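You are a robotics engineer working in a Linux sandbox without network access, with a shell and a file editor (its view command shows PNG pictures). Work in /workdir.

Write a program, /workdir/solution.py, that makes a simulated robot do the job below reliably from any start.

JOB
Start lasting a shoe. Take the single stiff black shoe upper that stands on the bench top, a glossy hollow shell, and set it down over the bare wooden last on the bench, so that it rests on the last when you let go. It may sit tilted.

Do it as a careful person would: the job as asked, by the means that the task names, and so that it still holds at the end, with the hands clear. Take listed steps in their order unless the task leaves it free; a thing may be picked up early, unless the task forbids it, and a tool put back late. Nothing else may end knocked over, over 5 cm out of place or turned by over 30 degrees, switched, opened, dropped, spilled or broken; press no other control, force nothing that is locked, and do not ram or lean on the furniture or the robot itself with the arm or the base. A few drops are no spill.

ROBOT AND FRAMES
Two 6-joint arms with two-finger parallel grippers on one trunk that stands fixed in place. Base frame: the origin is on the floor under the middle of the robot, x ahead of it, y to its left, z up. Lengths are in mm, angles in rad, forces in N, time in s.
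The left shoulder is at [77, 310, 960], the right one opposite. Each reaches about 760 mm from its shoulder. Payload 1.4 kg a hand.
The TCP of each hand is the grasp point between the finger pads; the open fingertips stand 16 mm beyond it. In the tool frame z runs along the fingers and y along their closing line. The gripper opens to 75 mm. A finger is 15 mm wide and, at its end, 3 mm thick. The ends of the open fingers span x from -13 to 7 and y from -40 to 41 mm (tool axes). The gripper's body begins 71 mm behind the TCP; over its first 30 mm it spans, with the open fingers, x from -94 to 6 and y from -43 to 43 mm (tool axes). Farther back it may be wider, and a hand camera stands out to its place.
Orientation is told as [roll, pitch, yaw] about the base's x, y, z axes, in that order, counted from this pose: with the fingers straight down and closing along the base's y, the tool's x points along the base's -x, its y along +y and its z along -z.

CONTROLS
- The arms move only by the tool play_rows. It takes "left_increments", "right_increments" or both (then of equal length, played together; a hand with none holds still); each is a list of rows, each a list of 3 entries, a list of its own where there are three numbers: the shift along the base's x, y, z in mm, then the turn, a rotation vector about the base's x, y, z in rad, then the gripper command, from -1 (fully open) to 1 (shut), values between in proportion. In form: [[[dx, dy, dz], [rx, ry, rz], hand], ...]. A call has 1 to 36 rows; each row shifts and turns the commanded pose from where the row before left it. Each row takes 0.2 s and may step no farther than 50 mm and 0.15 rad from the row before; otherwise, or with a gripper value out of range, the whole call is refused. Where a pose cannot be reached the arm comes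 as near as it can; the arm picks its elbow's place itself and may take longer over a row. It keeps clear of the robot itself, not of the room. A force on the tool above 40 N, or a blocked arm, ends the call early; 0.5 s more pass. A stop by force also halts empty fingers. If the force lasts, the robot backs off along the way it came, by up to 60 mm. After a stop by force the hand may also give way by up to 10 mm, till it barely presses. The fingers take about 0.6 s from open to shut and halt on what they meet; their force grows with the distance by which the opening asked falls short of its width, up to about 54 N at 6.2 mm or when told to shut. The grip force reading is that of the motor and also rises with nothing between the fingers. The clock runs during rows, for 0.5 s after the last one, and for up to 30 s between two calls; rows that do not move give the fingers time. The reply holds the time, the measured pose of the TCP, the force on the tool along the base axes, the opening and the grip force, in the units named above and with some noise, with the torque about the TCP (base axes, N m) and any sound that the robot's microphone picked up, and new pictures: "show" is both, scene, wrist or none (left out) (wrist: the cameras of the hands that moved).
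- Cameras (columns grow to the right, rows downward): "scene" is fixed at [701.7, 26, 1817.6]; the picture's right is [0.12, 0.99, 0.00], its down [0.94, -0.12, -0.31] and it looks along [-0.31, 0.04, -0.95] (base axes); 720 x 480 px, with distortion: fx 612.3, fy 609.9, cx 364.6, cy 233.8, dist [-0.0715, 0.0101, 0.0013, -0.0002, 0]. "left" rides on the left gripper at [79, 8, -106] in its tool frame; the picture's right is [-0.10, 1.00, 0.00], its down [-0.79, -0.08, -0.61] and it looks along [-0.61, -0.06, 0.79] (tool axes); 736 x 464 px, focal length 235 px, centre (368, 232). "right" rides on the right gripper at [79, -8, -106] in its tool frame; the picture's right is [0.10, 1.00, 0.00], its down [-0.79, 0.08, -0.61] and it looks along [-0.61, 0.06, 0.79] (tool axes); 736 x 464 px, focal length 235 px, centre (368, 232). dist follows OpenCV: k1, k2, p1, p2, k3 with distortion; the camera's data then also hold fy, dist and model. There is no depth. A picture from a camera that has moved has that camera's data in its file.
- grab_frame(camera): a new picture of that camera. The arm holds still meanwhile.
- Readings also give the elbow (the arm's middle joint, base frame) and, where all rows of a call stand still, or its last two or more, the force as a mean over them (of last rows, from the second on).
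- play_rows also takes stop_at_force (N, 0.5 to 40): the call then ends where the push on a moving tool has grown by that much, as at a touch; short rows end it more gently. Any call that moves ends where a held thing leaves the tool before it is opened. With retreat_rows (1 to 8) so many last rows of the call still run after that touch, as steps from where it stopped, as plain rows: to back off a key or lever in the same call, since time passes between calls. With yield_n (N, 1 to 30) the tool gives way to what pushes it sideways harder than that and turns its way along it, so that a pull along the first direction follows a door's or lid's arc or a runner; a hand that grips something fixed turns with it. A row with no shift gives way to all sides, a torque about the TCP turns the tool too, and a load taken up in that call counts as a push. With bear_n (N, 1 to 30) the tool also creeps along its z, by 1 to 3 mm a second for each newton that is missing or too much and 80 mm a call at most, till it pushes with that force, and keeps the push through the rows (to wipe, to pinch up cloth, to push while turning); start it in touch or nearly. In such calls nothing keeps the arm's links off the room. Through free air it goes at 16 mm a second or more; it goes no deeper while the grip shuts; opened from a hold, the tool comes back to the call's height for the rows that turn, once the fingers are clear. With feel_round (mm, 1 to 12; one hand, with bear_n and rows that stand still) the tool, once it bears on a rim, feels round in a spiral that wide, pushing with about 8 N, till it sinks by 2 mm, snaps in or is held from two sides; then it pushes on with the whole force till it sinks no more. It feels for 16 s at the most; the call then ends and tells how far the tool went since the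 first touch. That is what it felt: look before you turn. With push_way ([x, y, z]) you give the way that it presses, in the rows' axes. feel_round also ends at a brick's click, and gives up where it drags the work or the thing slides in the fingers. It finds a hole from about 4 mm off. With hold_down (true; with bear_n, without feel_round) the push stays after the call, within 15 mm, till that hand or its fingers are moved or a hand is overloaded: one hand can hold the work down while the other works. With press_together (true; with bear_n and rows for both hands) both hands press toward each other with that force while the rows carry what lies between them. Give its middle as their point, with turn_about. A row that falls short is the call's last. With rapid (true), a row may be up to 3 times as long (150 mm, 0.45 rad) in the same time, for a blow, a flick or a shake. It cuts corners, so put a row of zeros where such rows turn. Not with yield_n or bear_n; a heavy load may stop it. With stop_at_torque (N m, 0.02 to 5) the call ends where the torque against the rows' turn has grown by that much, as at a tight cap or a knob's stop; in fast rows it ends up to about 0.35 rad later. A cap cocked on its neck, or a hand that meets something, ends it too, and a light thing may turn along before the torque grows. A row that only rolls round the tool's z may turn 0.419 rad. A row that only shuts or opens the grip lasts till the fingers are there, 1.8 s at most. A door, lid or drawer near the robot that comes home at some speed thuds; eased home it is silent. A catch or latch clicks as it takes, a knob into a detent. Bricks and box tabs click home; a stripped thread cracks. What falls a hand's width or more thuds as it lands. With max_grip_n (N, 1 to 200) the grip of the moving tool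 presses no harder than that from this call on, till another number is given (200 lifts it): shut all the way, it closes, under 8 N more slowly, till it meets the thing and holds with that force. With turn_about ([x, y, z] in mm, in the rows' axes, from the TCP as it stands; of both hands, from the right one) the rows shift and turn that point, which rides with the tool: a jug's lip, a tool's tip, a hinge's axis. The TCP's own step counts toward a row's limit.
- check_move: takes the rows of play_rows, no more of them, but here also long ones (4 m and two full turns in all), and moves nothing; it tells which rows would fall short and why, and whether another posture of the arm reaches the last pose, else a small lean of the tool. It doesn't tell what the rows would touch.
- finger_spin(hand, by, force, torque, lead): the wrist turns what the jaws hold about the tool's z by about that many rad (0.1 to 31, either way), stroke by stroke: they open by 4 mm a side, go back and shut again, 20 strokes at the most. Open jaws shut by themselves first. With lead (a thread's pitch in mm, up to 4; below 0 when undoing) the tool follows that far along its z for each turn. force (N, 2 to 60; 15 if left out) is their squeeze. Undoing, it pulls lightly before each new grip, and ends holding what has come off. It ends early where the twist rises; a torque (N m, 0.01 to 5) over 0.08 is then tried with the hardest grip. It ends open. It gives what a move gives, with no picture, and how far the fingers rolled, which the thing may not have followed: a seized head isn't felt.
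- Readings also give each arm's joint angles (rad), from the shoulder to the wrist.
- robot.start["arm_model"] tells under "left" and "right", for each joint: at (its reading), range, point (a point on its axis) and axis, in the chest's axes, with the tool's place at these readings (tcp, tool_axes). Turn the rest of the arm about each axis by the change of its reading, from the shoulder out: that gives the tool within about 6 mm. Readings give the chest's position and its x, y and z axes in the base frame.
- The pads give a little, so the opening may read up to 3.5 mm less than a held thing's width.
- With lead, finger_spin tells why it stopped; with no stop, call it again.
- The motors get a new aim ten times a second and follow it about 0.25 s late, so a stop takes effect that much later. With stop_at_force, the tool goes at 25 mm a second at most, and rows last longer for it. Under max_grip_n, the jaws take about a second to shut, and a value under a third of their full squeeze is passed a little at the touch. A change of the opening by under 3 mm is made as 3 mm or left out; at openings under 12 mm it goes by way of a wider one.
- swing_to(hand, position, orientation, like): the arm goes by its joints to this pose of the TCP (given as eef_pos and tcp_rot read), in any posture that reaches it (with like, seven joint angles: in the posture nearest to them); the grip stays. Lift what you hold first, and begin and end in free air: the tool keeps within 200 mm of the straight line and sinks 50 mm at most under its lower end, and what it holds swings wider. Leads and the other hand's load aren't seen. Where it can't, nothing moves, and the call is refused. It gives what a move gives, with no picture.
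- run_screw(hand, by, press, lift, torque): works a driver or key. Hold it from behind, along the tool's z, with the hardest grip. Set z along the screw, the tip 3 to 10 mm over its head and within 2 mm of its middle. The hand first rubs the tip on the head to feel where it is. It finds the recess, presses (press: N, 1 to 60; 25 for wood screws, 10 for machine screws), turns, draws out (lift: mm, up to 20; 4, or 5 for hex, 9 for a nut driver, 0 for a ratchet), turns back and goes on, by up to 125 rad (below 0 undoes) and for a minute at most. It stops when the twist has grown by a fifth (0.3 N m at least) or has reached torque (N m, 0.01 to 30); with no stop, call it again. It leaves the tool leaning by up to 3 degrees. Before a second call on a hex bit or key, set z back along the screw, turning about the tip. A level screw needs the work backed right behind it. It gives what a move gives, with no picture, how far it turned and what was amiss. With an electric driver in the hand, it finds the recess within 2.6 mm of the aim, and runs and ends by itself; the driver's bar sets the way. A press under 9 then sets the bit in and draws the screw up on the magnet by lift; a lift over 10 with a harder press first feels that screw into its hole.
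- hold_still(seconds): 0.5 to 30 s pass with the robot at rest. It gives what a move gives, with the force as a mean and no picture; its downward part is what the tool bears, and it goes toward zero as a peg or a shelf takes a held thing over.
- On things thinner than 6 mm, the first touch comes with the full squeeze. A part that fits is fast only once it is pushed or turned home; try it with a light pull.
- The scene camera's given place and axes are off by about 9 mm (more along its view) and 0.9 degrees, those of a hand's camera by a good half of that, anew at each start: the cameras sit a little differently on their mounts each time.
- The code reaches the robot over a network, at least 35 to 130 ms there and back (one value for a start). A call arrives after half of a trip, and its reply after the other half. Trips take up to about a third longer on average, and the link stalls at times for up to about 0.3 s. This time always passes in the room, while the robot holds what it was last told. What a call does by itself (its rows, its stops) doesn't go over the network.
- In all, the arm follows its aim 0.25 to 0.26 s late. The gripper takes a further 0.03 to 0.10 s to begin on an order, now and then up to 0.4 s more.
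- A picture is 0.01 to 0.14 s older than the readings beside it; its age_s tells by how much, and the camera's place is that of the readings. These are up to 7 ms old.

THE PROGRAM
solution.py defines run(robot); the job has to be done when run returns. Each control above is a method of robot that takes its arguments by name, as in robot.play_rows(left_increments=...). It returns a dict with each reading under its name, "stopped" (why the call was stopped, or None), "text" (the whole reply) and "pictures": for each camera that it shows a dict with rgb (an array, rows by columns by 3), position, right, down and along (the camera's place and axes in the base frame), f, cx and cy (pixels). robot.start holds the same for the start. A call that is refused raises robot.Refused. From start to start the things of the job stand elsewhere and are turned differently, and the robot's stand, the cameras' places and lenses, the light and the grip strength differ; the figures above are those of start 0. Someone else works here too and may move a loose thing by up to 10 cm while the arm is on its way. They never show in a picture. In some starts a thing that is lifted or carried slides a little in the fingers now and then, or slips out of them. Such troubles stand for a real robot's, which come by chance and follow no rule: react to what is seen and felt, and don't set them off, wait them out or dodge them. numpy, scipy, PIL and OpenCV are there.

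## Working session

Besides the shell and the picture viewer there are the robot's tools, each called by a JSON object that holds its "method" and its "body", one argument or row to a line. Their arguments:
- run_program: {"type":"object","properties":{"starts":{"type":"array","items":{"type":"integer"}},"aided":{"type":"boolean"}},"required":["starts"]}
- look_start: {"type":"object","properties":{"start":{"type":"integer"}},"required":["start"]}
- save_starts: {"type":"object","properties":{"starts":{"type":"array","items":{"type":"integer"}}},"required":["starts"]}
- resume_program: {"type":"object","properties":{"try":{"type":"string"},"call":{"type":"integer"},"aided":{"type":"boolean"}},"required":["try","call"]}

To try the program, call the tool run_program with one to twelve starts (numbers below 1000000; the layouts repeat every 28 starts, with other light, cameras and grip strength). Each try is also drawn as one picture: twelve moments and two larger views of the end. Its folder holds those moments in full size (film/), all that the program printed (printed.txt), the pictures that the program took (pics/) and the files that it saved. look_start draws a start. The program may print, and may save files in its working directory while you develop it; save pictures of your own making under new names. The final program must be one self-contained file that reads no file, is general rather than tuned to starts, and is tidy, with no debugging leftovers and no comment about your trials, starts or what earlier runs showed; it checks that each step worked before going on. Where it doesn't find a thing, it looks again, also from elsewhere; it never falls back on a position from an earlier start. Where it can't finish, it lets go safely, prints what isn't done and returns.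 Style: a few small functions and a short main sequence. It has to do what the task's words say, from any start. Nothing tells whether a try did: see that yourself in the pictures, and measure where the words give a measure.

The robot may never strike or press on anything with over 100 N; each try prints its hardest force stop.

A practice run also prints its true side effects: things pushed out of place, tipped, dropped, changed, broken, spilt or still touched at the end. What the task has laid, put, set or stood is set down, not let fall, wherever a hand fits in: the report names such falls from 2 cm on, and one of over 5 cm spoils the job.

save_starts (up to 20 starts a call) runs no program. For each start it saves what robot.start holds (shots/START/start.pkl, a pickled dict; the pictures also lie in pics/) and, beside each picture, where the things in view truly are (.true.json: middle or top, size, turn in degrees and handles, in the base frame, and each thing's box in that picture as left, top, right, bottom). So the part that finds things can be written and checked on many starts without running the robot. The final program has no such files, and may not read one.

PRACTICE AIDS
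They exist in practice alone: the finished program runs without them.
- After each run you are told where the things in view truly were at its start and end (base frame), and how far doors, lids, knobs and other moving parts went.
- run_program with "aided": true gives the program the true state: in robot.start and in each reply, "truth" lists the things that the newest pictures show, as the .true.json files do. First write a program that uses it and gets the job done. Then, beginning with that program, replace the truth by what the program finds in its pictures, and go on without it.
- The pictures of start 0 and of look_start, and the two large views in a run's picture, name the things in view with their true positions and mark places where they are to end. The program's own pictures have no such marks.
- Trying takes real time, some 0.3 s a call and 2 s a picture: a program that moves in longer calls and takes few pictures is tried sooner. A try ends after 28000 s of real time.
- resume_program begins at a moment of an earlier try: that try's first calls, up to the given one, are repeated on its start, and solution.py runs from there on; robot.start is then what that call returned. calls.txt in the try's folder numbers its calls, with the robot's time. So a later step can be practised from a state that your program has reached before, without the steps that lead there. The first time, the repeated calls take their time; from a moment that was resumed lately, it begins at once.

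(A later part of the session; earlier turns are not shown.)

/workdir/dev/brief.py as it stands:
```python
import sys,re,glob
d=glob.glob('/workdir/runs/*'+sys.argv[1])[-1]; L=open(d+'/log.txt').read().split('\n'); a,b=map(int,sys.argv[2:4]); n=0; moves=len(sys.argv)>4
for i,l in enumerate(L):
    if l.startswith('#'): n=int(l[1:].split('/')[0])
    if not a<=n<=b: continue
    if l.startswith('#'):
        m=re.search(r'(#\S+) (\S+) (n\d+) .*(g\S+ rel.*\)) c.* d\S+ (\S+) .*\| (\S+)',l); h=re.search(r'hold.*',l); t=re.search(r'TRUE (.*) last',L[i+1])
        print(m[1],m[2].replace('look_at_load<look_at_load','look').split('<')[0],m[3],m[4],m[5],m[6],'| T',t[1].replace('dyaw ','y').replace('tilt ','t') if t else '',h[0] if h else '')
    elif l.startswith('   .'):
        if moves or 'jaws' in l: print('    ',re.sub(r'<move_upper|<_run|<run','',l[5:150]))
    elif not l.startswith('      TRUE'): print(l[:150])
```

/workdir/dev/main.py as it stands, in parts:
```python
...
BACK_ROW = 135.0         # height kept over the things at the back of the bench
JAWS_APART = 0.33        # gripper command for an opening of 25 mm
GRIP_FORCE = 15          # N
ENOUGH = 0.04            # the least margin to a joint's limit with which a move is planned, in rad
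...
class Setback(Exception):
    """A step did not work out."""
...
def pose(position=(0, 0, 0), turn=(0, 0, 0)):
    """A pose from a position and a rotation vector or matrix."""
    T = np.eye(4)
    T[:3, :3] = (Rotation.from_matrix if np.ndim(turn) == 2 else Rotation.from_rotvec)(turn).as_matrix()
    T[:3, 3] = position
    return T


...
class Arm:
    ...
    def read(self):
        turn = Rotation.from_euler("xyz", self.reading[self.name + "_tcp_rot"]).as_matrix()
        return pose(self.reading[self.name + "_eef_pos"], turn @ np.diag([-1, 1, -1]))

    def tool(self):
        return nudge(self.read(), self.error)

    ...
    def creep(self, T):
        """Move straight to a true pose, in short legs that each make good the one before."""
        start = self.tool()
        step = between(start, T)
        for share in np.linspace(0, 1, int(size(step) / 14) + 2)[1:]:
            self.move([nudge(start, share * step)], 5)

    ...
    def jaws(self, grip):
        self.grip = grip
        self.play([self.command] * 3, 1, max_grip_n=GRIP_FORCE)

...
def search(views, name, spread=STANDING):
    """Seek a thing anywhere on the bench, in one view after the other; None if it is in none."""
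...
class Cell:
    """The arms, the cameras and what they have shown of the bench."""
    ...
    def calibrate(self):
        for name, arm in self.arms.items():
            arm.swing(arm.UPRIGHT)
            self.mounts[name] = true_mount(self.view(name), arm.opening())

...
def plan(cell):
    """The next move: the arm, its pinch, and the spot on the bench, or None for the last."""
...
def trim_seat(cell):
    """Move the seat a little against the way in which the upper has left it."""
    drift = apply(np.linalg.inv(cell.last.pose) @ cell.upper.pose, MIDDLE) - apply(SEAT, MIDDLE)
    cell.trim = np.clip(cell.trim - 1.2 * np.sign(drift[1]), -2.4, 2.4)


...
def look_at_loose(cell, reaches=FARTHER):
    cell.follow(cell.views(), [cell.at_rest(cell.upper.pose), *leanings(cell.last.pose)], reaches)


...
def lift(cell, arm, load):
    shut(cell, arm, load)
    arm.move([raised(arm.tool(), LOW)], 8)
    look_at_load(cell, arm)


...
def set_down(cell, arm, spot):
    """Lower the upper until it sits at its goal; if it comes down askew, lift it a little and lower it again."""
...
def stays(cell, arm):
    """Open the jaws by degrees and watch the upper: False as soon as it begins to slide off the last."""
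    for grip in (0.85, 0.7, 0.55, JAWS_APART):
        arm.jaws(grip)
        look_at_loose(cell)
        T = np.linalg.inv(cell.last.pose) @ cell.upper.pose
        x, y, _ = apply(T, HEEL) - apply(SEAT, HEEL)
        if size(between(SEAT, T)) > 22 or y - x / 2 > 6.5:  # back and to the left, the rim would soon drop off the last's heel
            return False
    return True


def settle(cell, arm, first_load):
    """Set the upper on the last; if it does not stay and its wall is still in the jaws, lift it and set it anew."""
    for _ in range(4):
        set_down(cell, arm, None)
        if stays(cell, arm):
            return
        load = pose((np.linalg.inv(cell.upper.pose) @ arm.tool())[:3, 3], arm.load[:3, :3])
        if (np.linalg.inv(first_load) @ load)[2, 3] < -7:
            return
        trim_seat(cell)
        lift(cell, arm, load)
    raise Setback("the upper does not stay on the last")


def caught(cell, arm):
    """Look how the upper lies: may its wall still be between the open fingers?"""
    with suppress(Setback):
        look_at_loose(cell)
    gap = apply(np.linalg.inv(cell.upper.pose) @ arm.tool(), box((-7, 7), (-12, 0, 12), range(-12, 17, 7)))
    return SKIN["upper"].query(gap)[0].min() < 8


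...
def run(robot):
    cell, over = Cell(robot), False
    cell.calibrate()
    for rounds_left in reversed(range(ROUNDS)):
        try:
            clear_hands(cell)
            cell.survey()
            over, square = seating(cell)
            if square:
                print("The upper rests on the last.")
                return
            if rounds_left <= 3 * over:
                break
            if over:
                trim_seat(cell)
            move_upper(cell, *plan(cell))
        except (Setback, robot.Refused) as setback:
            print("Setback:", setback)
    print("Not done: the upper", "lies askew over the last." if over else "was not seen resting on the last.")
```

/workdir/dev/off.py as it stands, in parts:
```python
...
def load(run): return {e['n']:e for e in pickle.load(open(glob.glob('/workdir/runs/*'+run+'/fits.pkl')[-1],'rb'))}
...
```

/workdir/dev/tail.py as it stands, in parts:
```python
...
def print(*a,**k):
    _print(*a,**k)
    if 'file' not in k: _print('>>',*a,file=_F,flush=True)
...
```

```bash
cd /workdir/dev && cat > depth.py <<'EOF'
import re,glob,sys
rows=[]
for d in sorted(glob.glob('/workdir/runs/0[23]*')):
    if int(d.split('/')[-1][:3])<24: continue
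    try: L=open(d+'/log.txt').read().split('\n')
    except: continue
    hold=None; plan=None; st=False
    for i,l in enumerate(L):
        if l.startswith('PLAN'): plan=l.split()[1:4]; st=False
        h=re.search(r'hold\((\S+) (\S+) (\S+)\|',l)
        if h: hold=tuple(map(float,h.groups()))
        if 'jaws<let_go' in l and plan and plan[2]=='None':
            nxt=[]
            for m in L[i+1:]:
                if m.startswith('PLAN') or 'survey' in m and m.startswith('#') or m.startswith('>>'):
                    nxt.append(m); break
            prev=[m for m in L[:i] if m.startswith('#')][-1]
            r=lambda m: (re.search(r'rel\(.*?\)',m) or [m[:50]])[0]
            rows.append((hold[2],d.split('/')[-1],plan[:2],r(prev),r(nxt[0]) if nxt else ''))
rows.sort()
print(len(rows))
for r in rows[-22:]: print(*r)
EOF
python3 depth.py
```

```text
Traceback (most recent call last):
  File "/workdir/dev/depth.py", line 19, in <module>
    rows.append((hold[2],d.split('/')[-1],plan[:2],r(prev),r(nxt[0]) if nxt else ''))
                 ~~~~^^^
TypeError: 'NoneType' object is not subscriptable
```

```bash
cd /workdir/dev && sed -i "s/and plan and plan\[2\]=='None':/and plan and hold and plan[2]=='None':/" depth.py && python3 depth.py
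```

```text
308
5.0 028_start126 ['right', '15'] rel(16 4 46|10 14 0) rel(15 4 47|12 15 2)
6.0 029_start140 ['left', '13'] rel(15 1 46|20 15 2) PLAN right 18 None near/far 390 680
6.0 031_start171 ['right', '12'] rel(17 12 41|-17 15 -1) rel(18 16 41|-11 17 1)
6.0 031_start185 ['right', '1'] rel(14 4 45|7 15 2) rel(12 5 47|7 15 3)
6.0 033_start70005 ['right', '66'] rel(18 3 44|9 18 -3) rel(19 3 45|8 17 -3)
6.0 034_start236 ['left', '14'] rel(15 3 45|1 16 0) rel(15 4 46|1 16 1)
6.0 035_start84422 ['right', '19'] rel(222 -176 3|-0 -0 -19) rel(216 -186 3|-0 -1 -26)
7.0 024_start86 ['left', '14'] rel(5 6 112|-9 -4 12) rel(-7 3 17|4 -7 -7)
7.0 029_start144 ['right', '0'] rel(11 7 45|6 16 1) PLAN right 0 None near/far 380 680
7.0 030_start16808 ['right', '12'] rel(15 6 45|13 15 1) rel(15 6 45|12 15 -1)
9.0 029_start153 ['right', '1'] rel(12 9 38|-7 12 2) PLAN None
9.0 031_start171 ['left', '11'] rel(18 11 40|-17 18 1) rel(18 13 42|-26 16 1)
9.0 031_start197 ['right', '12'] rel(14 6 46|15 15 2) rel(14 5 46|15 16 2)
10.0 031_start181 ['right', '1'] rel(16 4 45|8 16 3) rel(17 5 46|9 15 4)
13.0 035_start85997 ['right', '19'] rel(189 137 21|-5 8 -20) rel(190 148 -1|-0 0 -22)
14.0 029_start140 ['right', '18'] rel(15 3 46|11 16 0) PLAN right 18 None near/far 390 685
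14.0 029_start151 ['right', '10'] rel(12 8 46|6 16 -1) PLAN right 12 None near/far 395 690
15.0 029_start140 ['right', '18'] rel(14 7 45|4 16 1) PLAN right 18 None near/far 390 685
20.0 028_start122 ['right', '15'] rel(142 -178 35|4 20 12) rel(8 -19 38|40 8 8)
25.0 031_start174 ['right', '6'] rel(15 5 49|12 17 1) rel(15 4 46|13 16 2)
26.0 035_start85997 ['right', '19'] rel(15 4 43|8 16 1) >> Setback: the upper has come along with the hand
36.0 031_start179 ['right', '4'] rel(156 179 45|-2 1 5) rel(152 181 2|-0 -0 7)
```

```bash
cd /workdir/dev && cp main.py v7.py && python3 - <<'EOF'
s=open('main.py').read()
a=s.index('def settle(cell, arm, first_load):'); b=s.index('def caught(cell, arm):')
s=s[:a]+'''def settle(cell, arm, first_load):
    """Set the upper on the last; if it does not stay and its wall is still in the jaws, lift it and set it anew."""
    def depth():
        return (np.linalg.inv(cell.upper.pose @ first_load) @ arm.tool())[2, 3]

    for _ in range(5):
        set_down(cell, arm, None)
        if depth() > 12:  # so deep in the opening, the jaws would wedge: slide them back along the wall
            arm.jaws(JAWS_LOOSE)
            arm.creep(arm.tool() @ pose((0, 0, -depth())))
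            look_at_loose(cell)
        elif stays(cell, arm) or depth() < -7:
            return
        else:
            trim_seat(cell)
        lift(cell, arm, pose((np.linalg.inv(cell.upper.pose) @ arm.tool())[:3, 3], arm.load[:3, :3]))
    raise Setback("the upper does not stay on the last")


'''+s[b:]
s=s.replace('''JAWS_APART = 0.33        # gripper command for an opening of 25 mm
''','''JAWS_LOOSE = 0.85        # gripper command for an opening of 6 mm
JAWS_APART = 0.33        # and for one of 25 mm
''').replace('for grip in (0.85, 0.7, 0.55, JAWS_APART):','for grip in (JAWS_LOOSE, 0.7, 0.55, JAWS_APART):')
open('main.py','w').write(s)
EOF
cat > exp_deep.py <<'EOF'
_settle=settle; _DONE=[]
def settle(cell, arm, first_load):
    if not _DONE:
        _DONE.append(1)
        set_down(cell, arm, None)
        arm.jaws(0.8)
        d=(np.linalg.inv(cell.upper.pose @ first_load) @ arm.tool())[2, 3]
        arm.creep(arm.tool() @ pose((0, 0, 20-d)))
        look_at_loose(cell)
        lift(cell, arm, pose((np.linalg.inv(cell.upper.pose) @ arm.tool())[:3, 3], arm.load[:3, :3]))
        print('DEEP',file=_F,flush=True)
    _settle(cell, arm, first_load)
EOF
cat main.py tail.py exp_deep.py > ../solution.py; python3 -c "import ast;ast.parse(open('../solution.py').read())"
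```

```text
(no output)
```

{"method": "run_program", "body": {
  "starts": [85997,84028,84225,84621,84819,85018,85414,85611],
  "aided": true
}}

```text
start 85997: the program ran to its end; ended at 219 s after 240 calls; force stops 0; side effects: none; picture: runs/036_start85997/film.png
truly, at the start (base frame, mm): stiffened upper middle [552.0, 44.0, 829.0], turned -107.0 degrees; right-foot square-toed flat last middle [546.0, -302.0, 839.0], turned 42.0 degrees
truly, at the end (base frame, mm): stiffened upper middle [560.0, -280.0, 869.0], turned 45.0 degrees; right-foot square-toed flat last middle [546.0, -302.0, 839.0], turned 42.0 degrees
truly, parts that move: bench stove knob turns from 0 (shut) to 150 (open) degrees: 0 at the start, 0 to 0 on the way, 0 at the end; pincer handle turns from 0 (shut) to 42 (open) degrees: 10 at the start, 10 to 10 on the way, 10 at the end
The upper rests on the last.

start 84028: the program ran to its end; ended at 216 s after 192 calls; force stops 0; side effects: none; picture: runs/036_start84028/film.png
truly, at the start (base frame, mm): stiffened upper middle [503.0, 181.0, 829.0], turned 149.0 degrees; right-foot square-toed flat last middle [458.0, -217.0, 839.0], turned 107.0 degrees; lasting margin middle [721.0, -198.0, 900.0], its own corners [[790.0, -170.0, 887.0], [672.0, -169.0, 914.0], [672.0, -222.0, 914.0], [790.0, -238.0, 887.0]], 44% lying open
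truly, at the end (base frame, mm): stiffened upper middle [443.0, -200.0, 869.0], turned 108.0 degrees; right-foot square-toed flat last middle [458.0, -217.0, 839.0], turned 107.0 degrees
truly, parts that move: bench stove knob turns from 0 (shut) to 150 (open) degrees: 0 at the start, 0 to 0 on the way, 0 at the end; pincer handle turns from 0 (shut) to 42 (open) degrees: 10 at the start, 10 to 10 on the way, 10 at the end
Setback: the upper is not between the fingers
Setback: the upper was not found
The upper rests on the last.

start 84225: the program ran to its end; ended at 373 s after 349 calls; force stops 0; side effects: none; picture: runs/036_start84225/film.png
truly, at the start (base frame, mm): stiffened upper middle [547.0, 130.0, 829.0], turned 58.0 degrees; right-foot square-toed flat last middle [563.0, -179.0, 839.0], turned -112.0 degrees
truly, at the end (base frame, mm): stiffened upper middle [557.0, -197.0, 869.0], turned -114.0 degrees; right-foot square-toed flat last middle [563.0, -179.0, 839.0], turned -112.0 degrees
truly, parts that move: pincer handle turns from 0 (shut) to 42 (open) degrees: 10 at the start, 10 to 10 on the way, 10 at the end; bench stove knob turns from 0 (shut) to 150 (open) degrees: 0 at the start, 0 to 0 on the way, 0 at the end
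Setback: the upper was not found
The upper rests on the last.

start 84621: the program ran to its end; ended at 242 s after 215 calls; force stops 0; side effects: none; picture: runs/036_start84621/film.png
truly, at the start (base frame, mm): stiffened upper middle [458.0, 269.0, 829.0], turned -176.0 degrees; right-foot square-toed flat last middle [461.0, -139.0, 839.0], turned 73.0 degrees; lasting margin middle [671.0, -148.0, 900.0], its own corners [[740.0, -120.0, 887.0], [622.0, -119.0, 914.0], [622.0, -172.0, 914.0], [740.0, -187.0, 887.0]], 44% lying open; lasting margin middle [671.0, -2.0, 901.0], its own corners [[740.0, 37.0, 887.0], [622.0, 22.0, 915.0], [622.0, -31.0, 916.0], [740.0, -30.0, 887.0]], 49% lying open; bench stove knob middle [650.0, 558.0, 858.0], turned to 0.0 degrees (shut 0.0, open 150.0)
truly, at the end (base frame, mm): stiffened upper middle [461.0, -114.0, 869.0], turned 75.0 degrees; right-foot square-toed flat last middle [460.0, -139.0, 839.0], turned 73.0 degrees
truly, parts that move: bench stove knob turns from 0 (shut) to 150 (open) degrees: 0 at the start, 0 to 0 on the way, 0 at the end; pincer handle turns from 0 (shut) to 42 (open) degrees: 10 at the start, 10 to 10 on the way, 10 at the end
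Setback: the last was not found
The upper rests on the last.

start 84819: the program ran to its end; ended at 343 s after 274 calls; force stops 0; side effects: none; picture: runs/036_start84819/film.png
truly, at the start (base frame, mm): stiffened upper middle [557.0, 26.0, 829.0], turned 97.0 degrees; right-foot square-toed flat last middle [528.0, -277.0, 839.0], turned 138.0 degrees
truly, at the end (base frame, mm): stiffened upper middle [505.0, -266.0, 869.0], turned 140.0 degrees; right-foot square-toed flat last middle [528.0, -277.0, 839.0], turned 138.0 degrees
truly, parts that move: pincer handle turns from 0 (shut) to 42 (open) degrees: 10 at the start, 10 to 10 on the way, 10 at the end
The upper rests on the last.

start 85018: the program ran to its end; ended at 403 s after 278 calls; force stops 0; side effects: none; picture: runs/036_start85018/film.png
truly, at the start (base frame, mm): stiffened upper middle [499.0, 238.0, 829.0], turned -120.0 degrees; right-foot square-toed flat last middle [471.0, -174.0, 839.0], turned 129.0 degrees
truly, at the end (base frame, mm): stiffened upper middle [451.0, -161.0, 870.0], turned 130.0 degrees; right-foot square-toed flat last middle [470.0, -175.0, 839.0], turned 128.0 degrees
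truly, parts that move: bench stove knob turns from 0 (shut) to 150 (open) degrees: 0 at the start, 0 to 0 on the way, 0 at the end; pincer handle turns from 0 (shut) to 42 (open) degrees: 10 at the start, 10 to 10 on the way, 10 at the end
Setback: the upper is not between the fingers
The upper rests on the last.

start 85414: the program ran to its end; ended at 274 s after 270 calls; force stops 0; side effects: none; picture: runs/036_start85414/film.png
truly, at the start (base frame, mm): stiffened upper middle [548.0, 146.0, 829.0], turned -5.0 degrees; right-foot square-toed flat last middle [578.0, -142.0, 839.0], turned 129.0 degrees
truly, at the end (base frame, mm): stiffened upper middle [562.0, -123.0, 868.0], turned 130.0 degrees; right-foot square-toed flat last middle [578.0, -142.0, 839.0], turned 128.0 degrees
truly, parts that move: bench stove knob turns from 0 (shut) to 150 (open) degrees: 0 at the start, 0 to 0 on the way, 0 at the end; pincer handle turns from 0 (shut) to 42 (open) degrees: 10 at the start, 10 to 10 on the way, 10 at the end
The upper rests on the last.

start 85611: the program ran to its end; ended at 231 s after 267 calls; force stops 0; side effects: none; picture: runs/036_start85611/film.png
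truly, at the start (base frame, mm): stiffened upper middle [452.0, 156.0, 829.0], turned 121.0 degrees; right-foot square-toed flat last middle [443.0, -204.0, 839.0], turned -97.0 degrees; lasting margin middle [671.0, -148.0, 900.0], its own corners [[740.0, -120.0, 887.0], [622.0, -119.0, 914.0], [622.0, -172.0, 914.0], [740.0, -188.0, 887.0]], 44% lying open; lasting margin middle [671.0, -2.0, 901.0], its own corners [[740.0, 37.0, 887.0], [622.0, 22.0, 915.0], [622.0, -31.0, 916.0], [740.0, -31.0, 887.0]], 49% lying open; bench stove knob middle [650.0, 558.0, 858.0], turned to 0.0 degrees (shut 0.0, open 150.0)
truly, at the end (base frame, mm): stiffened upper middle [460.0, -191.0, 840.0], turned -89.0 degrees; right-foot square-toed flat last middle [443.0, -204.0, 839.0], turned -97.0 degrees
truly, parts that move: bench stove knob turns from 0 (shut) to 150 (open) degrees: 0 at the start, 0 to 0 on the way, 0 at the end; pincer handle turns from 0 (shut) to 42 (open) degrees: 10 at the start, 10 to 10 on the way, 10 at the end
Setback: the upper was not found
Setback: no pinch is within reach
Setback: no pinch is within reach
Setback: no pinch is within reach
Setback: no pinch is within reach
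Setback: no pinch is within reach
Setback: no pinch is within reach
Setback: no pinch is within reach
Setback: no pinch is within reach
Not done: the upper lies askew over the last.
```

```bash
cd /workdir/dev && for s in 85997 84028 84225 84621 84819 85018 85414 85611; do echo == $s; python3 - <<EOF
import subprocess
o=subprocess.run(['python3','brief.py','036_start$s','0','200'],capture_output=True,text=True).stdout.split('\n')
i=[k for k,l in enumerate(o) if 'DEEP' in l]
i=i[0] if i else 0
print([l for l in o[:i] if l.startswith('PLAN')][-1:])
for l in [l for l in o[i-4:] if not l.startswith('    ')][:17]: print(l[:135])
EOF
done
```

```text
== 85997
['PLAN right 19 None near/far 435 735']
#26/152 settle n2 g0.00 rel(15 4 43|9 16 2) 0.96 0.68 | T c[27, 1, 68] y3 t20 
#27/157 lift n1 g0.07 rel(15 1 68|7 16 1) 0.96 0.94 | T c[26, -1, 93] y2 t18 hold(5 2 11|-2 -1 -4)
DEEP
#28/162 set_down n1 g0.08 rel(14 8 82|7 16 0) 0.99 0.88 | T c[23, 3, 107] y2 t18 hold(4 2 12|-2 -2 -4)
#29/167 set_down n1 g0.07 rel(14 6 54|7 15 0) 0.96 0.89 | T c[25, 3, 80] y3 t18 hold(4 3 11|-2 -2 -5)
#30/174 set_down n2 g0.07 rel(13 9 44|7 16 2) 0.96 0.76 | T c[24, 7, 71] y3 t18 hold(4 2 11|-2 -1 -4)
#31/181 set_down n1 g0.07 rel(15 8 46|6 16 1) 0.96 0.83 | T c[25, 6, 73] y3 t18 hold(4 3 11|-2 -2 -4)
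#32/186 settle n2 g0.00 rel(16 5 42|8 17 1) 0.92 0.68 | T c[28, 2, 68] y3 t20 
#33/191 lift n1 g0.05 rel(15 5 72|7 18 1) 0.92 0.93 | T c[27, 3, 97] y3 t20 hold(8 2 -6|-2 -3 -2)
#34/195 set_down n1 g0.06 rel(14 6 76|7 16 1) 0.96 0.91 | T c[25, 4, 102] y3 t18 hold(8 2 -6|-2 -3 -2)
#35/200 set_down n1 g0.06 rel(15 7 57|7 15 0) 0.93 0.89 | T c[25, 6, 84] y2 t17 hold(8 2 -6|-2 -3 -2)
#36/207 set_down n2 g0.06 rel(13 7 44|7 16 1) 0.92 0.79 | T c[24, 5, 71] y3 t18 hold(8 2 -6|-2 -3 -2)
#37/211 stays n2 g0.00 rel(13 6 42|1 17 2) 0.93 0.67 | T c[25, 7, 69] y3 t17 
#38/215 stays n2 g0.00 rel(13 5 41|1 17 2) 0.96 0.71 | T c[25, 7, 69] y3 t17 
#39/219 stays n2 g0.00 rel(14 5 41|1 17 1) 0.96 0.71 | T c[25, 7, 69] y3 t17 
#40/223 stays n2 g0.00 rel(14 5 41|1 17 1) 0.96 0.67 | T c[25, 7, 69] y3 t17 
#41/227 caught n2 g0.00 rel(13 5 41|1 17 1) 0.93 0.67 | T c[25, 7, 69] y3 t17 
== 84028
[]
#34/192 survey n1 g0.00 rel(13 8 45|2 16 1) 0.94 0.89 | T c[21, 9, 69] y1 t16 
>> The upper rests on the last.


== 84225
['PLAN right 12 None near/far 425 725']
#50/293 settle n1 g0.00 rel(-0 17 41|13 10 -6) 0.85 0.87 | T c[4, 10, 66] y-8 t19 
#51/298 lift n1 g0.01 rel(3 11 73|7 8 -4) 0.95 0.89 | T c[5, 7, 99] y-8 t11 hold(-4 2 -1|1 -8 5)
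DEEP
#52/304 set_down n1 g0.01 rel(12 3 78|6 16 2) 0.95 0.83 | T c[17, 0, 104] y-1 t18 hold(-5 2 -3|1 -8 5)
#53/309 set_down n1 g0.01 rel(13 4 56|7 16 2) 0.97 0.91 | T c[19, 0, 82] y-1 t17 hold(-5 2 -3|1 -8 5)
#54/316 set_down n1 g0.00 rel(13 5 45|7 16 2) 0.97 0.97 | T c[19, 0, 71] y-1 t17 hold(-5 2 -3|1 -7 5)
#55/320 stays n1 g0.00 rel(13 8 43|12 15 1) 0.96 0.98 | T c[19, 1, 69] y-2 t19 
#56/324 stays n1 g0.00 rel(13 8 43|12 15 1) 0.97 0.92 | T c[19, 1, 69] y-2 t19 
#57/328 stays n1 g0.00 rel(13 9 44|12 15 0) 0.94 0.97 | T c[19, 1, 69] y-2 t19 
#58/332 stays n1 g0.00 rel(13 9 44|12 15 0) 0.97 0.95 | T c[19, 1, 69] y-2 t19 
#59/336 caught n1 g0.00 rel(14 9 44|12 15 0) 0.97 0.95 | T c[19, 1, 69] y-2 t19 
#60/342 caught n1 g0.00 rel(14 5 44|11 15 -3) 0.98 0.93 | T c[19, 1, 69] y-2 t19 
#61/349 survey n1 g0.00 rel(13 8 43|12 15 -2) 0.95 0.94 | T c[19, 1, 69] y-2 t19 
>> The upper rests on the last.


== 84621
['PLAN left 15 None near/far 330 625']
#12/69 settle n8 g0.00 rel(14 8 44|4 16 2) 0.74 0.61 | T c[24, 5, 69] y3 t18 
#13/74 lift n2 g0.19 rel(10 12 71|8 17 3) 0.91 0.61 | T c[21, 10, 94] y8 t21 hold(1 -1 22|1 3 -5)
DEEP
#14/79 set_down n2 g0.20 rel(13 9 83|7 16 2) 0.91 0.66 | T c[22, 6, 107] y5 t19 hold(-0 -1 23|1 3 -4)
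#15/85 set_down n3 g0.21 rel(15 8 56|7 15 2) 0.88 0.42 | T c[24, 5, 80] y4 t19 hold(-2 -1 23|1 2 -3)
#16/92 set_down n3 g0.23 rel(14 10 43|7 16 2) 0.81 0.38 | T c[24, 5, 68] y3 t18 last [460.0, -139.0, 839.0] 73.0 ! the hold(-4 -1 25|2 
>> Setback: the last was not found
#17/96 put_back n1 g0.21 rel(290 80 52|-0 3 2) 0.83 0.97 | T c[292, 82, 81] y2 t4 hold(-3 -1 22|2 5 -3)
#18/105 caught n2 g0.00 rel(291 77 0|-0 -0 3) 0.91 0.79 | T c[292, 80, 29] y3 t0 
#19/113 caught n1 g0.00 rel(292 77 1|-0 -0 3) 0.90 0.91 | T c[292, 80, 29] y3 t0 
#20/120 survey n1 g0.00 rel(292 76 0|-0 -0 3) 0.94 0.95 | T c[292, 80, 29] y3 t0 
PLAN left 17 None near/far 330 630
#21/126 pick n1 g0.00 rel(292 76 1|-0 -0 2) 0.96 0.97 | T c[292, 80, 29] y3 t0 
#22/130 pick n1 g0.00 rel(254 35 1|-0 -0 2) 1.00 0.98 | T c[255, 37, 29] y3 t0 
#23/142 pick n1 g0.00 rel(254 34 1|-0 -0 2) 0.94 0.98 | T c[255, 37, 29] y3 t0 
#24/147 lift n1 g0.00 rel(257 24 28|-1 -0 -3) 1.00 0.95 | T c[259, 28, 56] y-2 t1 hold(-1 2 -6|1 -4 -4)
#25/151 carry n1 g0.00 rel(128 49 94|-0 -2 -2) 0.99 0.93 | T c[129, 51, 123] y-1 t2 hold(-2 2 -6|1 -3 -4)
== 84819
['PLAN right 15 None near/far 435 735']
#22/128 settle n3 g0.00 rel(14 7 45|7 16 2) 0.95 0.39 | T c[26, 4, 69] y3 t18 
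#23/133 lift n2 g0.12 rel(13 7 71|6 17 1) 0.97 0.73 | T c[24, 7, 94] y4 t19 hold(2 -2 18|-1 3 -5)
DEEP
#24/137 set_down n2 g0.12 rel(13 8 82|7 16 1) 0.97 0.78 | T c[24, 8, 104] y3 t18 hold(2 -2 18|-1 3 -5)
#25/142 set_down n2 g0.13 rel(16 6 56|6 16 1) 0.97 0.74 | T c[25, 6, 79] y3 t18 hold(3 -2 18|-0 4 -6)
#26/149 set_down n3 g0.14 rel(13 9 46|7 15 2) 0.97 0.50 | T c[24, 7, 71] y3 t18 hold(2 -2 18|-0 3 -5)
#27/156 set_down n3 g0.13 rel(15 7 46|7 16 0) 0.97 0.42 | T c[24, 6, 70] y2 t18 hold(3 -2 18|-1 3 -5)
#28/162 settle n3 g0.00 rel(24 5 46|11 17 0) 0.97 0.54 | T c[33, 4, 66] y2 t21 
#29/167 lift n2 g0.00 rel(24 2 69|7 17 -2) 0.94 0.59 | T c[33, 2, 89] y0 t19 hold(-6 -1 2|-2 6 -6)
#30/172 set_down n1 g0.00 rel(14 7 81|7 16 1) 0.97 0.80 | T c[24, 6, 102] y3 t18 hold(-6 -1 2|-2 6 -6)
#31/177 set_down n3 g0.00 rel(14 7 56|6 16 1) 0.97 0.46 | T c[24, 6, 78] y3 t18 hold(-5 -1 1|-2 6 -6)
#32/184 set_down n3 g0.00 rel(13 8 48|6 16 1) 0.94 0.52 | T c[23, 7, 68] y3 t18 hold(-5 -1 1|-2 6 -6)
#33/188 stays n2 g0.00 rel(15 8 48|4 16 1) 0.95 0.58 | T c[24, 9, 69] y2 t17 
#34/192 stays n2 g0.00 rel(15 10 47|-7 16 2) 0.98 0.58 | T c[23, 16, 67] y3 t19 
#35/197 lift n1 g0.09 rel(18 19 89|6 12 5) 0.96 0.87 | T c[25, 19, 110] y6 t14 hold(1 -1 14|-1 1 -6)
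#36/202 set_down n2 g0.10 rel(12 6 81|6 16 1) 0.97 0.76 | T c[20, 6, 101] y3 t18 hold(2 -1 14|-1 1 -6)
#37/207 set_down n2 g0.10 rel(13 7 55|7 15 1) 0.97 0.68 | T c[22, 6, 77] y3 t18 hold(2 -1 14|-1 1 -6)
== 85018
['PLAN left 13 None near/far 385 680']
#15/87 settle n1 g0.00 rel(14 3 46|11 16 -1) 0.98 0.82 | T c[23, 0, 69] y1 t21 
#16/92 lift n2 g0.20 rel(9 5 65|8 17 2) 0.97 0.70 | T c[19, 3, 87] y5 t20 hold(-6 -1 16|-0 3 -4)
DEEP
#17/97 set_down n2 g0.22 rel(13 7 79|6 16 2) 0.95 0.67 | T c[22, 5, 103] y4 t18 hold(-7 -1 17|1 2 -3)
#18/102 set_down n2 g0.24 rel(14 10 56|6 16 1) 0.98 0.72 | T c[23, 7, 82] y2 t18 hold(-6 -0 17|1 2 -4)
#19/109 set_down n2 g0.24 rel(14 7 49|7 16 1) 0.98 0.63 | T c[22, 4, 74] y2 t18 hold(-6 -1 17|1 2 -4)
#20/116 set_down n2 g0.23 rel(15 6 45|6 16 1) 1.00 0.74 | T c[23, 3, 70] y2 t17 hold(-6 -1 17|1 3 -4)
#21/123 set_down n2 g0.23 rel(14 5 49|7 16 1) 0.98 0.63 | T c[23, 2, 74] y3 t18 hold(-6 -1 17|1 3 -4)
#22/129 settle n4 g0.00 rel(11 -12 41|43 8 7) 0.98 0.73 | T c[19, -31, 58] y8 t44 
>> Setback: the upper is not between the fingers
#23/135 caught n1 g0.00 rel(12 -13 40|43 10 6) 0.98 0.81 | T c[19, -31, 58] y8 t44 
#24/142 survey n1 g0.00 rel(12 -13 39|43 9 6) 0.85 0.98 | T c[19, -31, 58] y8 t44 
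PLAN right 15 None near/far 385 680
#25/148 pick n2 g0.00 rel(12 -14 37|42 8 6) 0.99 0.71 | T c[19, -31, 58] y8 t44 
#26/152 pick n3 g0.00 rel(12 -14 37|42 8 6) 0.92 0.48 | T c[19, -31, 58] y8 t44 
#27/160 pick n3 g0.00 rel(12 -14 38|42 7 6) 0.98 0.38 | T c[19, -31, 58] y8 t44 
#28/165 lift n2 g0.02 rel(17 -19 65|39 8 1) 0.90 0.57 | T c[22, -36, 84] y4 t41 hold(0 -1 -0|-1 -0 -6)
== 85414
['PLAN right 13 None near/far 435 720']
#33/188 settle n2 g0.00 rel(14 6 44|9 14 2) 0.95 0.60 | T c[24, 1, 69] y2 t20 
#34/193 lift n2 g0.18 rel(10 6 69|8 14 5) 0.80 0.65 | T c[20, 3, 91] y7 t20 hold(-4 -1 15|-1 -1 -3)
DEEP
#35/198 set_down n3 g0.20 rel(11 10 81|7 16 1) 0.94 0.51 | T c[21, 7, 102] y2 t21 hold(-3 -1 14|-1 0 -3)
#36/203 set_down n2 g0.20 rel(14 8 55|6 15 1) 0.85 0.75 | T c[24, 5, 79] y2 t20 hold(-3 -0 13|-1 -1 -4)
#37/210 set_down n2 g0.20 rel(14 8 47|7 16 1) 0.93 0.76 | T c[24, 5, 69] y2 t21 hold(-3 -1 13|-1 -0 -3)
#38/216 settle n1 g0.00 rel(23 6 44|19 14 2) 0.98 0.96 | T c[32, -2, 67] y3 t26 
#39/221 lift n2 g0.01 rel(20 0 60|6 16 2) 0.95 0.61 | T c[29, -1, 83] y4 t20 hold(-20 -0 3|1 -1 -4)
#40/226 set_down n1 g0.02 rel(16 8 80|7 15 2) 0.96 0.82 | T c[26, 4, 104] y3 t20 hold(-22 0 5|2 -2 -4)
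#41/231 set_down n2 g0.02 rel(13 6 59|6 15 1) 0.98 0.70 | T c[22, 3, 83] y2 t20 hold(-22 0 5|2 -2 -4)
#42/238 set_down n1 g0.05 rel(13 7 46|7 16 -0) 0.98 0.85 | T c[23, 4, 71] y1 t20 hold(-21 0 4|1 -1 -4)
#43/242 stays n1 g0.00 rel(16 6 44|11 15 0) 0.95 0.90 | T c[25, 1, 68] y2 t21 
#44/246 stays n1 g0.00 rel(17 5 44|11 15 0) 0.92 0.86 | T c[25, 1, 68] y2 t21 
#45/250 stays n1 g0.00 rel(17 5 44|11 15 -0) 0.92 0.82 | T c[25, 1, 68] y2 t21 
#46/254 stays n1 g0.00 rel(17 5 44|11 15 0) 0.92 0.93 | T c[25, 1, 68] y2 t21 
#47/258 caught n1 g0.00 rel(17 5 44|11 15 0) 0.93 0.93 | T c[25, 1, 68] y2 t21 
#48/263 caught n2 g0.00 rel(19 5 45|11 14 0) 0.95 0.78 | T c[25, 1, 68] y2 t21 
== 85611
['PLAN right 11 None near/far 335 625']
#23/131 settle n1 g0.00 rel(14 5 45|5 16 2) 0.91 0.84 | T c[21, 4, 70] y3 t17 
#24/136 lift n2 g0.20 rel(11 5 77|6 17 3) 0.82 0.88 | T c[19, 2, 101] y2 t18 hold(1 3 15|-1 1 1)
DEEP
#25/140 set_down n1 g0.21 rel(15 6 82|7 15 2) 0.87 0.82 | T c[21, 3, 106] y2 t18 hold(0 2 15|-1 1 1)
#26/145 set_down n1 g0.20 rel(13 3 56|6 15 2) 0.87 0.85 | T c[19, 0, 80] y2 t18 hold(0 2 15|-1 0 2)
#27/152 set_down n1 g0.18 rel(15 4 46|6 15 2) 0.87 0.85 | T c[20, 0, 69] y2 t18 hold(1 2 14|-1 0 2)
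#28/158 settle n1 g0.00 rel(26 -3 45|11 17 -5) 0.87 0.89 | T c[31, -8, 70] y-2 t20 
#29/163 lift n1 g0.20 rel(28 -5 81|5 14 -1) 0.89 0.89 | T c[32, -9, 104] y-2 t17 hold(1 2 13|-1 -3 1)
#30/168 set_down n12 g0.24 rel(16 7 82|8 15 2) 0.79 0.89 | T c[22, 4, 106] y1 t19 hold(-0 1 14|-2 -3 1)
#31/174 set_down n1 g0.23 rel(15 5 54|7 16 3) 0.86 0.85 | T c[20, 1, 79] y2 t18 hold(1 2 14|-2 -3 1)
#32/181 set_down n1 g0.23 rel(14 4 46|7 15 2) 0.88 0.91 | T c[20, 1, 70] y1 t18 hold(0 2 14|-2 -3 2)
#33/187 settle n7 g0.00 rel(24 -4 45|10 16 -5) 0.78 0.90 | T c[28, -9, 70] y-3 t19 
#34/192 lift n2 g0.27 rel(25 -6 80|6 14 -1) 0.88 0.92 | T c[29, -10, 103] y-3 t17 hold(-0 2 13|-3 -7 1)
#35/197 set_down n1 g0.28 rel(15 5 82|7 16 2) 0.89 0.92 | T c[21, 2, 106] y1 t19 hold(-1 1 13|-3 -7 1)
#36/203 set_down n1 g0.29 rel(13 5 54|7 16 3) 0.83 0.96 | T c[19, 1, 78] y1 t18 hold(-1 2 14|-3 -7 1)
#37/210 set_down n12 g0.28 rel(14 3 47|6 15 2) 0.78 0.95 | T c[19, -1, 71] y1 t17 hold(0 2 13|-3 -7 1)
#38/216 settle n7 g0.00 rel(11 9 35|-8 12 1) 0.41 0.85 | T c[-1, 25, 53] y8 t21 
```

```bash
cd /workdir/dev && python3 brief.py 036_start84028 12 40 | cut -c1-170; python3 brief.py 036_start84225 0 60 | grep -n -B6 -A6 Setback | cut -c1-170
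```

```text
#12/70 set_down n2 g0.08 rel(14 10 49|6 15 1) 0.95 0.79 | T c[24, 7, 76] y1 t18 hold(-4 -1 -0|-1 -0 -6)
#13/77 set_down n1 g0.07 rel(11 8 56|6 16 0) 0.95 0.93 | T c[22, 6, 82] y0 t18 hold(-4 -1 -1|-2 -0 -6)
     78 87.8 jaws<settle l 3 [503.3, -226.0, 914.2] F [0.3, 0.7, 2.2] w 7.8 0.0 
#14/83 settle n4 g0.00 rel(9 -15 38|41 8 7) 0.94 0.66 | T c[16, -33, 57] y7 t42 
     84 92.7 jaws<shut<lift l 3 [513.7, -244.2, 912.5] F [-4.9, 5.8, 1.0] w 0.0 0.0 
>> Setback: the upper is not between the fingers
     86 96.1 jaws<let_go<clear_hands l 3 [513.3, -244.1, 935.4] F [1.2, -0.5, -1.3] w 24.9 0.0 
#15/89 caught n2 g0.00 rel(9 -17 37|42 11 6) 0.92 0.74 | T c[16, -33, 57] y8 t42 
     90 99.2 jaws<shut<let_go l 3 [513.3, -244.4, 936.0] F [0.1, 1.1, -1.6] w 0.0 30.5 
#16/96 survey n1 g0.00 rel(9 -17 37|41 9 7) 0.95 0.88 | T c[16, -33, 57] y8 t42 
PLAN right 18 None near/far 385 685
     97 112.6 jaws<pick r 3 [237.5, -249.5, 1106.8] F [-0.1, -0.7, 0.2] w 24.4 0.1 
#17/102 pick n7 g0.00 rel(17 -22 40|56 3 2) 0.22 0.94 | T c[49, -79, 51] y14 t31 
>> Setback: the upper was not found
     103 121.5 jaws<let_go<clear_hands r 3 [517.3, -175.3, 941.5] F [5.5, 3.2, 1.4] w 24.4 0.1 
#18/106 caught n8 g0.00 rel(18 -23 42|58 2 1) 0.22 0.93 | T c[49, -79, 51] y14 t31 
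     107 124.7 jaws<shut<let_go r 3 [516.8, -176.1, 940.3] F [6.2, 3.3, 0.0] w 0.0 41.8 
#19/113 survey n2 g0.00 rel(41 -68 28|30 7 14) 0.98 0.88 | T c[49, -79, 51] y14 t31 
PLAN right 18 None near/far 390 685
     114 146.3 jaws<pick r 3 [237.0, -251.3, 1107.9] F [-0.2, -0.2, 0.8] w 24.1 0.0 
#20/119 pick n1 g0.00 rel(41 -66 30|30 8 12) 0.97 0.96 | T c[49, -79, 51] y14 t31 
#21/123 pick n1 g0.00 rel(40 -66 28|31 8 13) 0.98 0.90 | T c[49, -79, 51] y14 t31 
#22/130 pick n1 g0.00 rel(42 -66 31|32 7 13) 0.95 0.94 | T c[49, -79, 51] y14 t31 
     131 163.2 jaws<shut<lift r 3 [593.5, -166.5, 857.6] F [2.2, 1.9, 1.1] w 1.7 17.7 
#23/135 lift n1 g0.02 rel(47 -74 53|28 6 9) 0.94 0.90 | T c[53, -85, 74] y10 t28 hold(1 2 1|-1 2 -5)
#24/139 carry n1 g0.02 rel(15 6 100|-1 -1 2) 0.93 0.94 | T c[16, 8, 125] y2 t2 hold(1 2 1|-2 2 -5)
#25/146 set_down n1 g0.03 rel(12 9 82|7 15 2) 0.90 0.91 | T c[19, 7, 105] y1 t17 hold(0 2 2|-2 2 -5)
#26/151 set_down n2 g0.03 rel(13 7 56|6 15 0) 1.00 0.79 | T c[20, 5, 79] y0 t17 hold(0 2 2|-1 1 -5)
#27/158 set_down n2 g0.08 rel(14 9 45|7 16 1) 0.99 0.80 | T c[21, 7, 68] y1 t17 hold(-0 2 2|-1 1 -5)
     159 192.2 jaws<stays<settle r 3 [500.4, -227.4, 903.7] F [-0.3, -0.5, 1.3] w 5.6 0.1 
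#28/162 stays n1 g0.00 rel(13 8 46|3 15 1) 1.00 0.85 | T c[21, 9, 69] y1 t16 
     163 194.0 jaws<stays<settle r 3 [500.4, -226.9, 903.3] F [0.8, -0.1, 1.3] w 11.5 0.0 
#29/166 stays n2 g0.00 rel(13 8 46|3 15 1) 0.99 0.80 | T c[21, 9, 69] y1 t16 
     167 196.1 jaws<stays<settle r 3 [500.0, -227.1, 902.5] F [-1.4, -1.6, 1.0] w 16.5 0.1 
#30/170 stays n1 g0.00 rel(13 7 46|3 15 1) 1.00 0.90 | T c[21, 9, 69] y1 t16 
     171 198.0 jaws<stays<settle r 3 [501.1, -226.3, 903.6] F [0.2, 0.5, 0.6] w 25.5 0.0 
#31/174 stays n1 g0.00 rel(13 8 46|3 15 2) 1.00 0.83 | T c[21, 9, 69] y1 t16 
     175 199.8 jaws<let_go r 3 [501.0, -226.3, 903.5] F [0.5, 0.8, 1.7] w 25.5 0.1 
#32/178 caught n1 g0.00 rel(13 8 46|3 15 2) 1.00 0.94 | T c[21, 9, 69] y1 t16 
#33/185 caught n1 g0.00 rel(13 8 46|4 15 1) 1.00 0.90 | T c[21, 9, 69] y1 t16 
     186 209.2 jaws<shut<let_go r 3 [464.7, -218.3, 933.4] F [0.2, 0.1, -0.6] w 0.0 17.5 
#34/192 survey n1 g0.00 rel(13 8 45|2 16 1) 0.94 0.89 | T c[21, 9, 69] y1 t16 
>> The upper rests on the last.

1-#1/9 survey n1 g0.00 rel(-281 -119 0|0 0 168) 0.97 1.00 | T c[-281, -131, 29] y170 t0 
2-PLAN left 60 (520 200 800|0 0 120) near/far 420 725
3-     10 17.3 jaws<pick l 3 [238.1, 249.0, 1108.0] F [0.1, -0.2, 0.2] w 24.0 0.0 
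4-#2/15 pick n7 g0.00 rel(-249 -71 1|0 -0 157) 0.16 0.97 | T c[-250, -80, 29] y159 t0 
5:>> Setback: the upper was not found
6-     16 26.9 jaws<let_go<clear_hands l 3 [515.8, 105.6, 921.7] F [-0.8, 1.0, 1.7] w 24.0 0.1 
7-#3/19 caught n1 g0.00 rel(-249 -71 1|0 -0 157) 1.00 0.95 | T c[-250, -80, 29] y159 t0 
8-     20 29.9 jaws<shut<let_go l 3 [515.7, 105.8, 918.8] F [-4.4, 0.8, 1.2] w 0.0 0.0 
9-#4/26 survey n1 g0.00 rel(-249 -71 1|-0 -0 156) 0.98 0.97 | T c[-250, -80, 29] y159 t0 
10-PLAN left 66 (550 80 800|0 0 15) near/far 420 725
11-     27 43.0 jaws<pick l 3 [237.6, 249.8, 1106.7] F [-0.1, -0.1, -0.5] w 24.0 0.1 
```

```bash
cd /workdir/dev && cp v7.py main.py && python3 - <<'EOF'
s=open('main.py').read()
old=s[s.index("        if (np.linalg.inv(first_load) @ load)[2, 3] < -7:"):s.index('def caught(cell, arm):')]
new='''        depth = (np.linalg.inv(first_load) @ load)[2, 3]
        if depth < -7:
            return
        trim_seat(cell)
        lift(cell, arm, load)
        if depth > 18:  # the jaws would wedge in the opening
            break
    raise Setback("the upper does not stay on the last")


'''
s=s.replace(old,new)
open('main.py','w').write(s)
EOF
diff v7.py main.py; cat exp_trouble.py
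```

```text
878c878,879
<         if (np.linalg.inv(first_load) @ load)[2, 3] < -7:
---
>         depth = (np.linalg.inv(first_load) @ load)[2, 3]
>         if depth < -7:
881a883,884
>         if depth > 18:  # the jaws would wedge in the opening
>             break
# practice only: emulate moved things (by falsifying the belief) and slips (by opening the jaws)
_START=int(os.getcwd().split('start')[-1]); _RNG=np.random.default_rng(_START); _MODE=_START//2800%7; _DONE=[]
def _moved(T,lo,hi,away=None):
    for _ in range(200):
        a=_RNG.uniform(0,2*np.pi); d=_RNG.uniform(lo,hi); x,y=T[0,3]+0.5*d*np.cos(a),T[1,3]+d*np.sin(a)
        if lo<np.hypot(x-T[0,3],y-T[1,3]) and abs(x-T[0,3])<35 and (away is None or np.hypot(x-away[0,3],y-away[1,3])>230): break
    N=level(x,y,heading(T)+_RNG.uniform(-0.4,0.4)); print('TROUBLE',_MODE,_fmt(T),'->',_fmt(N),file=_F,flush=True); _DONE.append(1)
    return N
_plan2=plan
def plan(cell):
    if not _DONE and _MODE==0: cell.upper=Thing('upper',_moved(cell.upper.pose,40,100,cell.last.pose))
    if not _DONE and _MODE==1: cell.upper=Thing('upper',_moved(cell.upper.pose,15,40,cell.last.pose))
    if not _DONE and _MODE==2: cell.last=Thing('last',_moved(cell.last.pose,30,100,cell.upper.pose))
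    return _plan2(cell)
_carry=carry
def carry(cell,arm,spot):
    if _DONE or spot is not None or _MODE<3: return _carry(cell,arm,spot)
    if _MODE==3:
        N=_moved(cell.last.pose,25,100); cell.last=Thing('last',N)
        way,_=route(cell,arm,arm.load,cell.upper.pose,goal_of(cell,arm,None)); way=way.copy(); way[3:,2,3]=np.maximum(way[3:,2,3],BENCH+100)
        arm.move(way@arm.load,18); return
    way,_=route(cell,arm,arm.load,cell.upper.pose,goal_of(cell,arm,None)); k=int(_RNG.integers(10,23)); arm.move(way[:k]@arm.load,18); _DONE.append(1)
    print('TROUBLE',_MODE,k,_fmt(way[k-1]),'last',_fmt(cell.last.pose),file=_F,flush=True); z=[0,0,0]
    if _MODE in (4,5):
        arm.robot.play_rows(**{arm.name+'_increments':[[z,z,-0.2]]*3+[[[0,0,0],z,-0.2]]*3})
        arm.jaws(1); raise Setback('slipped out')
    arm.robot.play_rows(**{arm.name+'_increments':[[z,z,1]]*2+[[[0,0,4],z,1],[[0,0,-4],z,1]]*2},max_grip_n=float(_RNG.uniform(1.5,4)))
    arm.jaws(1); look_at_load(cell,arm); _carry(cell,arm,spot)
```

```bash
cd /workdir/dev && python3 - <<'EOF'
s=open('main.py').read()
s=s.replace('''    cell, over = Cell(robot), False
    cell.calibrate()
''','''    cell, over = Cell(robot), False
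    with suppress(Setback):
        cell.calibrate()
''')
open('main.py','w').write(s)
import ast,re,collections
t=ast.parse(s)
names=collections.Counter()
for n in ast.walk(t):
    if isinstance(n,ast.Name) and isinstance(n.ctx,ast.Load): names[n.id]+=1
    if isinstance(n,ast.Attribute) and isinstance(n.ctx,ast.Load): names[n.attr]+=1
for n in ast.walk(t):
    if isinstance(n,(ast.FunctionDef,ast.ClassDef)) and not names[n.name]: print('def',n.name)
    if isinstance(n,ast.Name) and isinstance(n.ctx,ast.Store) and not names[n.id]: print('var',n.id,n.lineno)
    if isinstance(n,ast.Attribute) and isinstance(n.ctx,ast.Store) and not names[n.attr]: print('attr',n.attr,n.lineno)
    if isinstance(n,ast.alias) and not names[n.asname or n.name]: print('imp',n.name)
    if isinstance(n,ast.FunctionDef):
        used={m.id for m in ast.walk(n) if isinstance(m,ast.Name) and isinstance(m.ctx,ast.Load)}
        for a in n.args.args:
            if a.arg not in used and a.arg!='self': print('arg',n.name,a.arg)
        for m in ast.walk(n):
            if isinstance(m,ast.Name) and isinstance(m.ctx,ast.Store) and m.id not in used and m.id!='_': print('local',n.name,m.id)
print(max(map(len,s.split('\n'))), sum(len(l)>130 for l in s.split('\n')))
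print(sorted(((n.end_lineno-n.lineno+1,n.name) for n in ast.walk(t) if isinstance(n,ast.FunctionDef)),reverse=True)[:8])
EOF
cat main.py tail.py > ../solution.py
```

```text
def __init__
def __init__
def __init__
var _ 811
var _ 821
var _ 873
var _ 194
var _ 194
var _ 456
var _ 456
var _ 553
var _ 634
var _ 865
141 2
[(29, 'fit'), (28, 'plan'), (25, 'follow'), (22, 'solve'), (21, 'set_down'), (20, 'run'), (20, 'outline'), (18, 'survey')]
```

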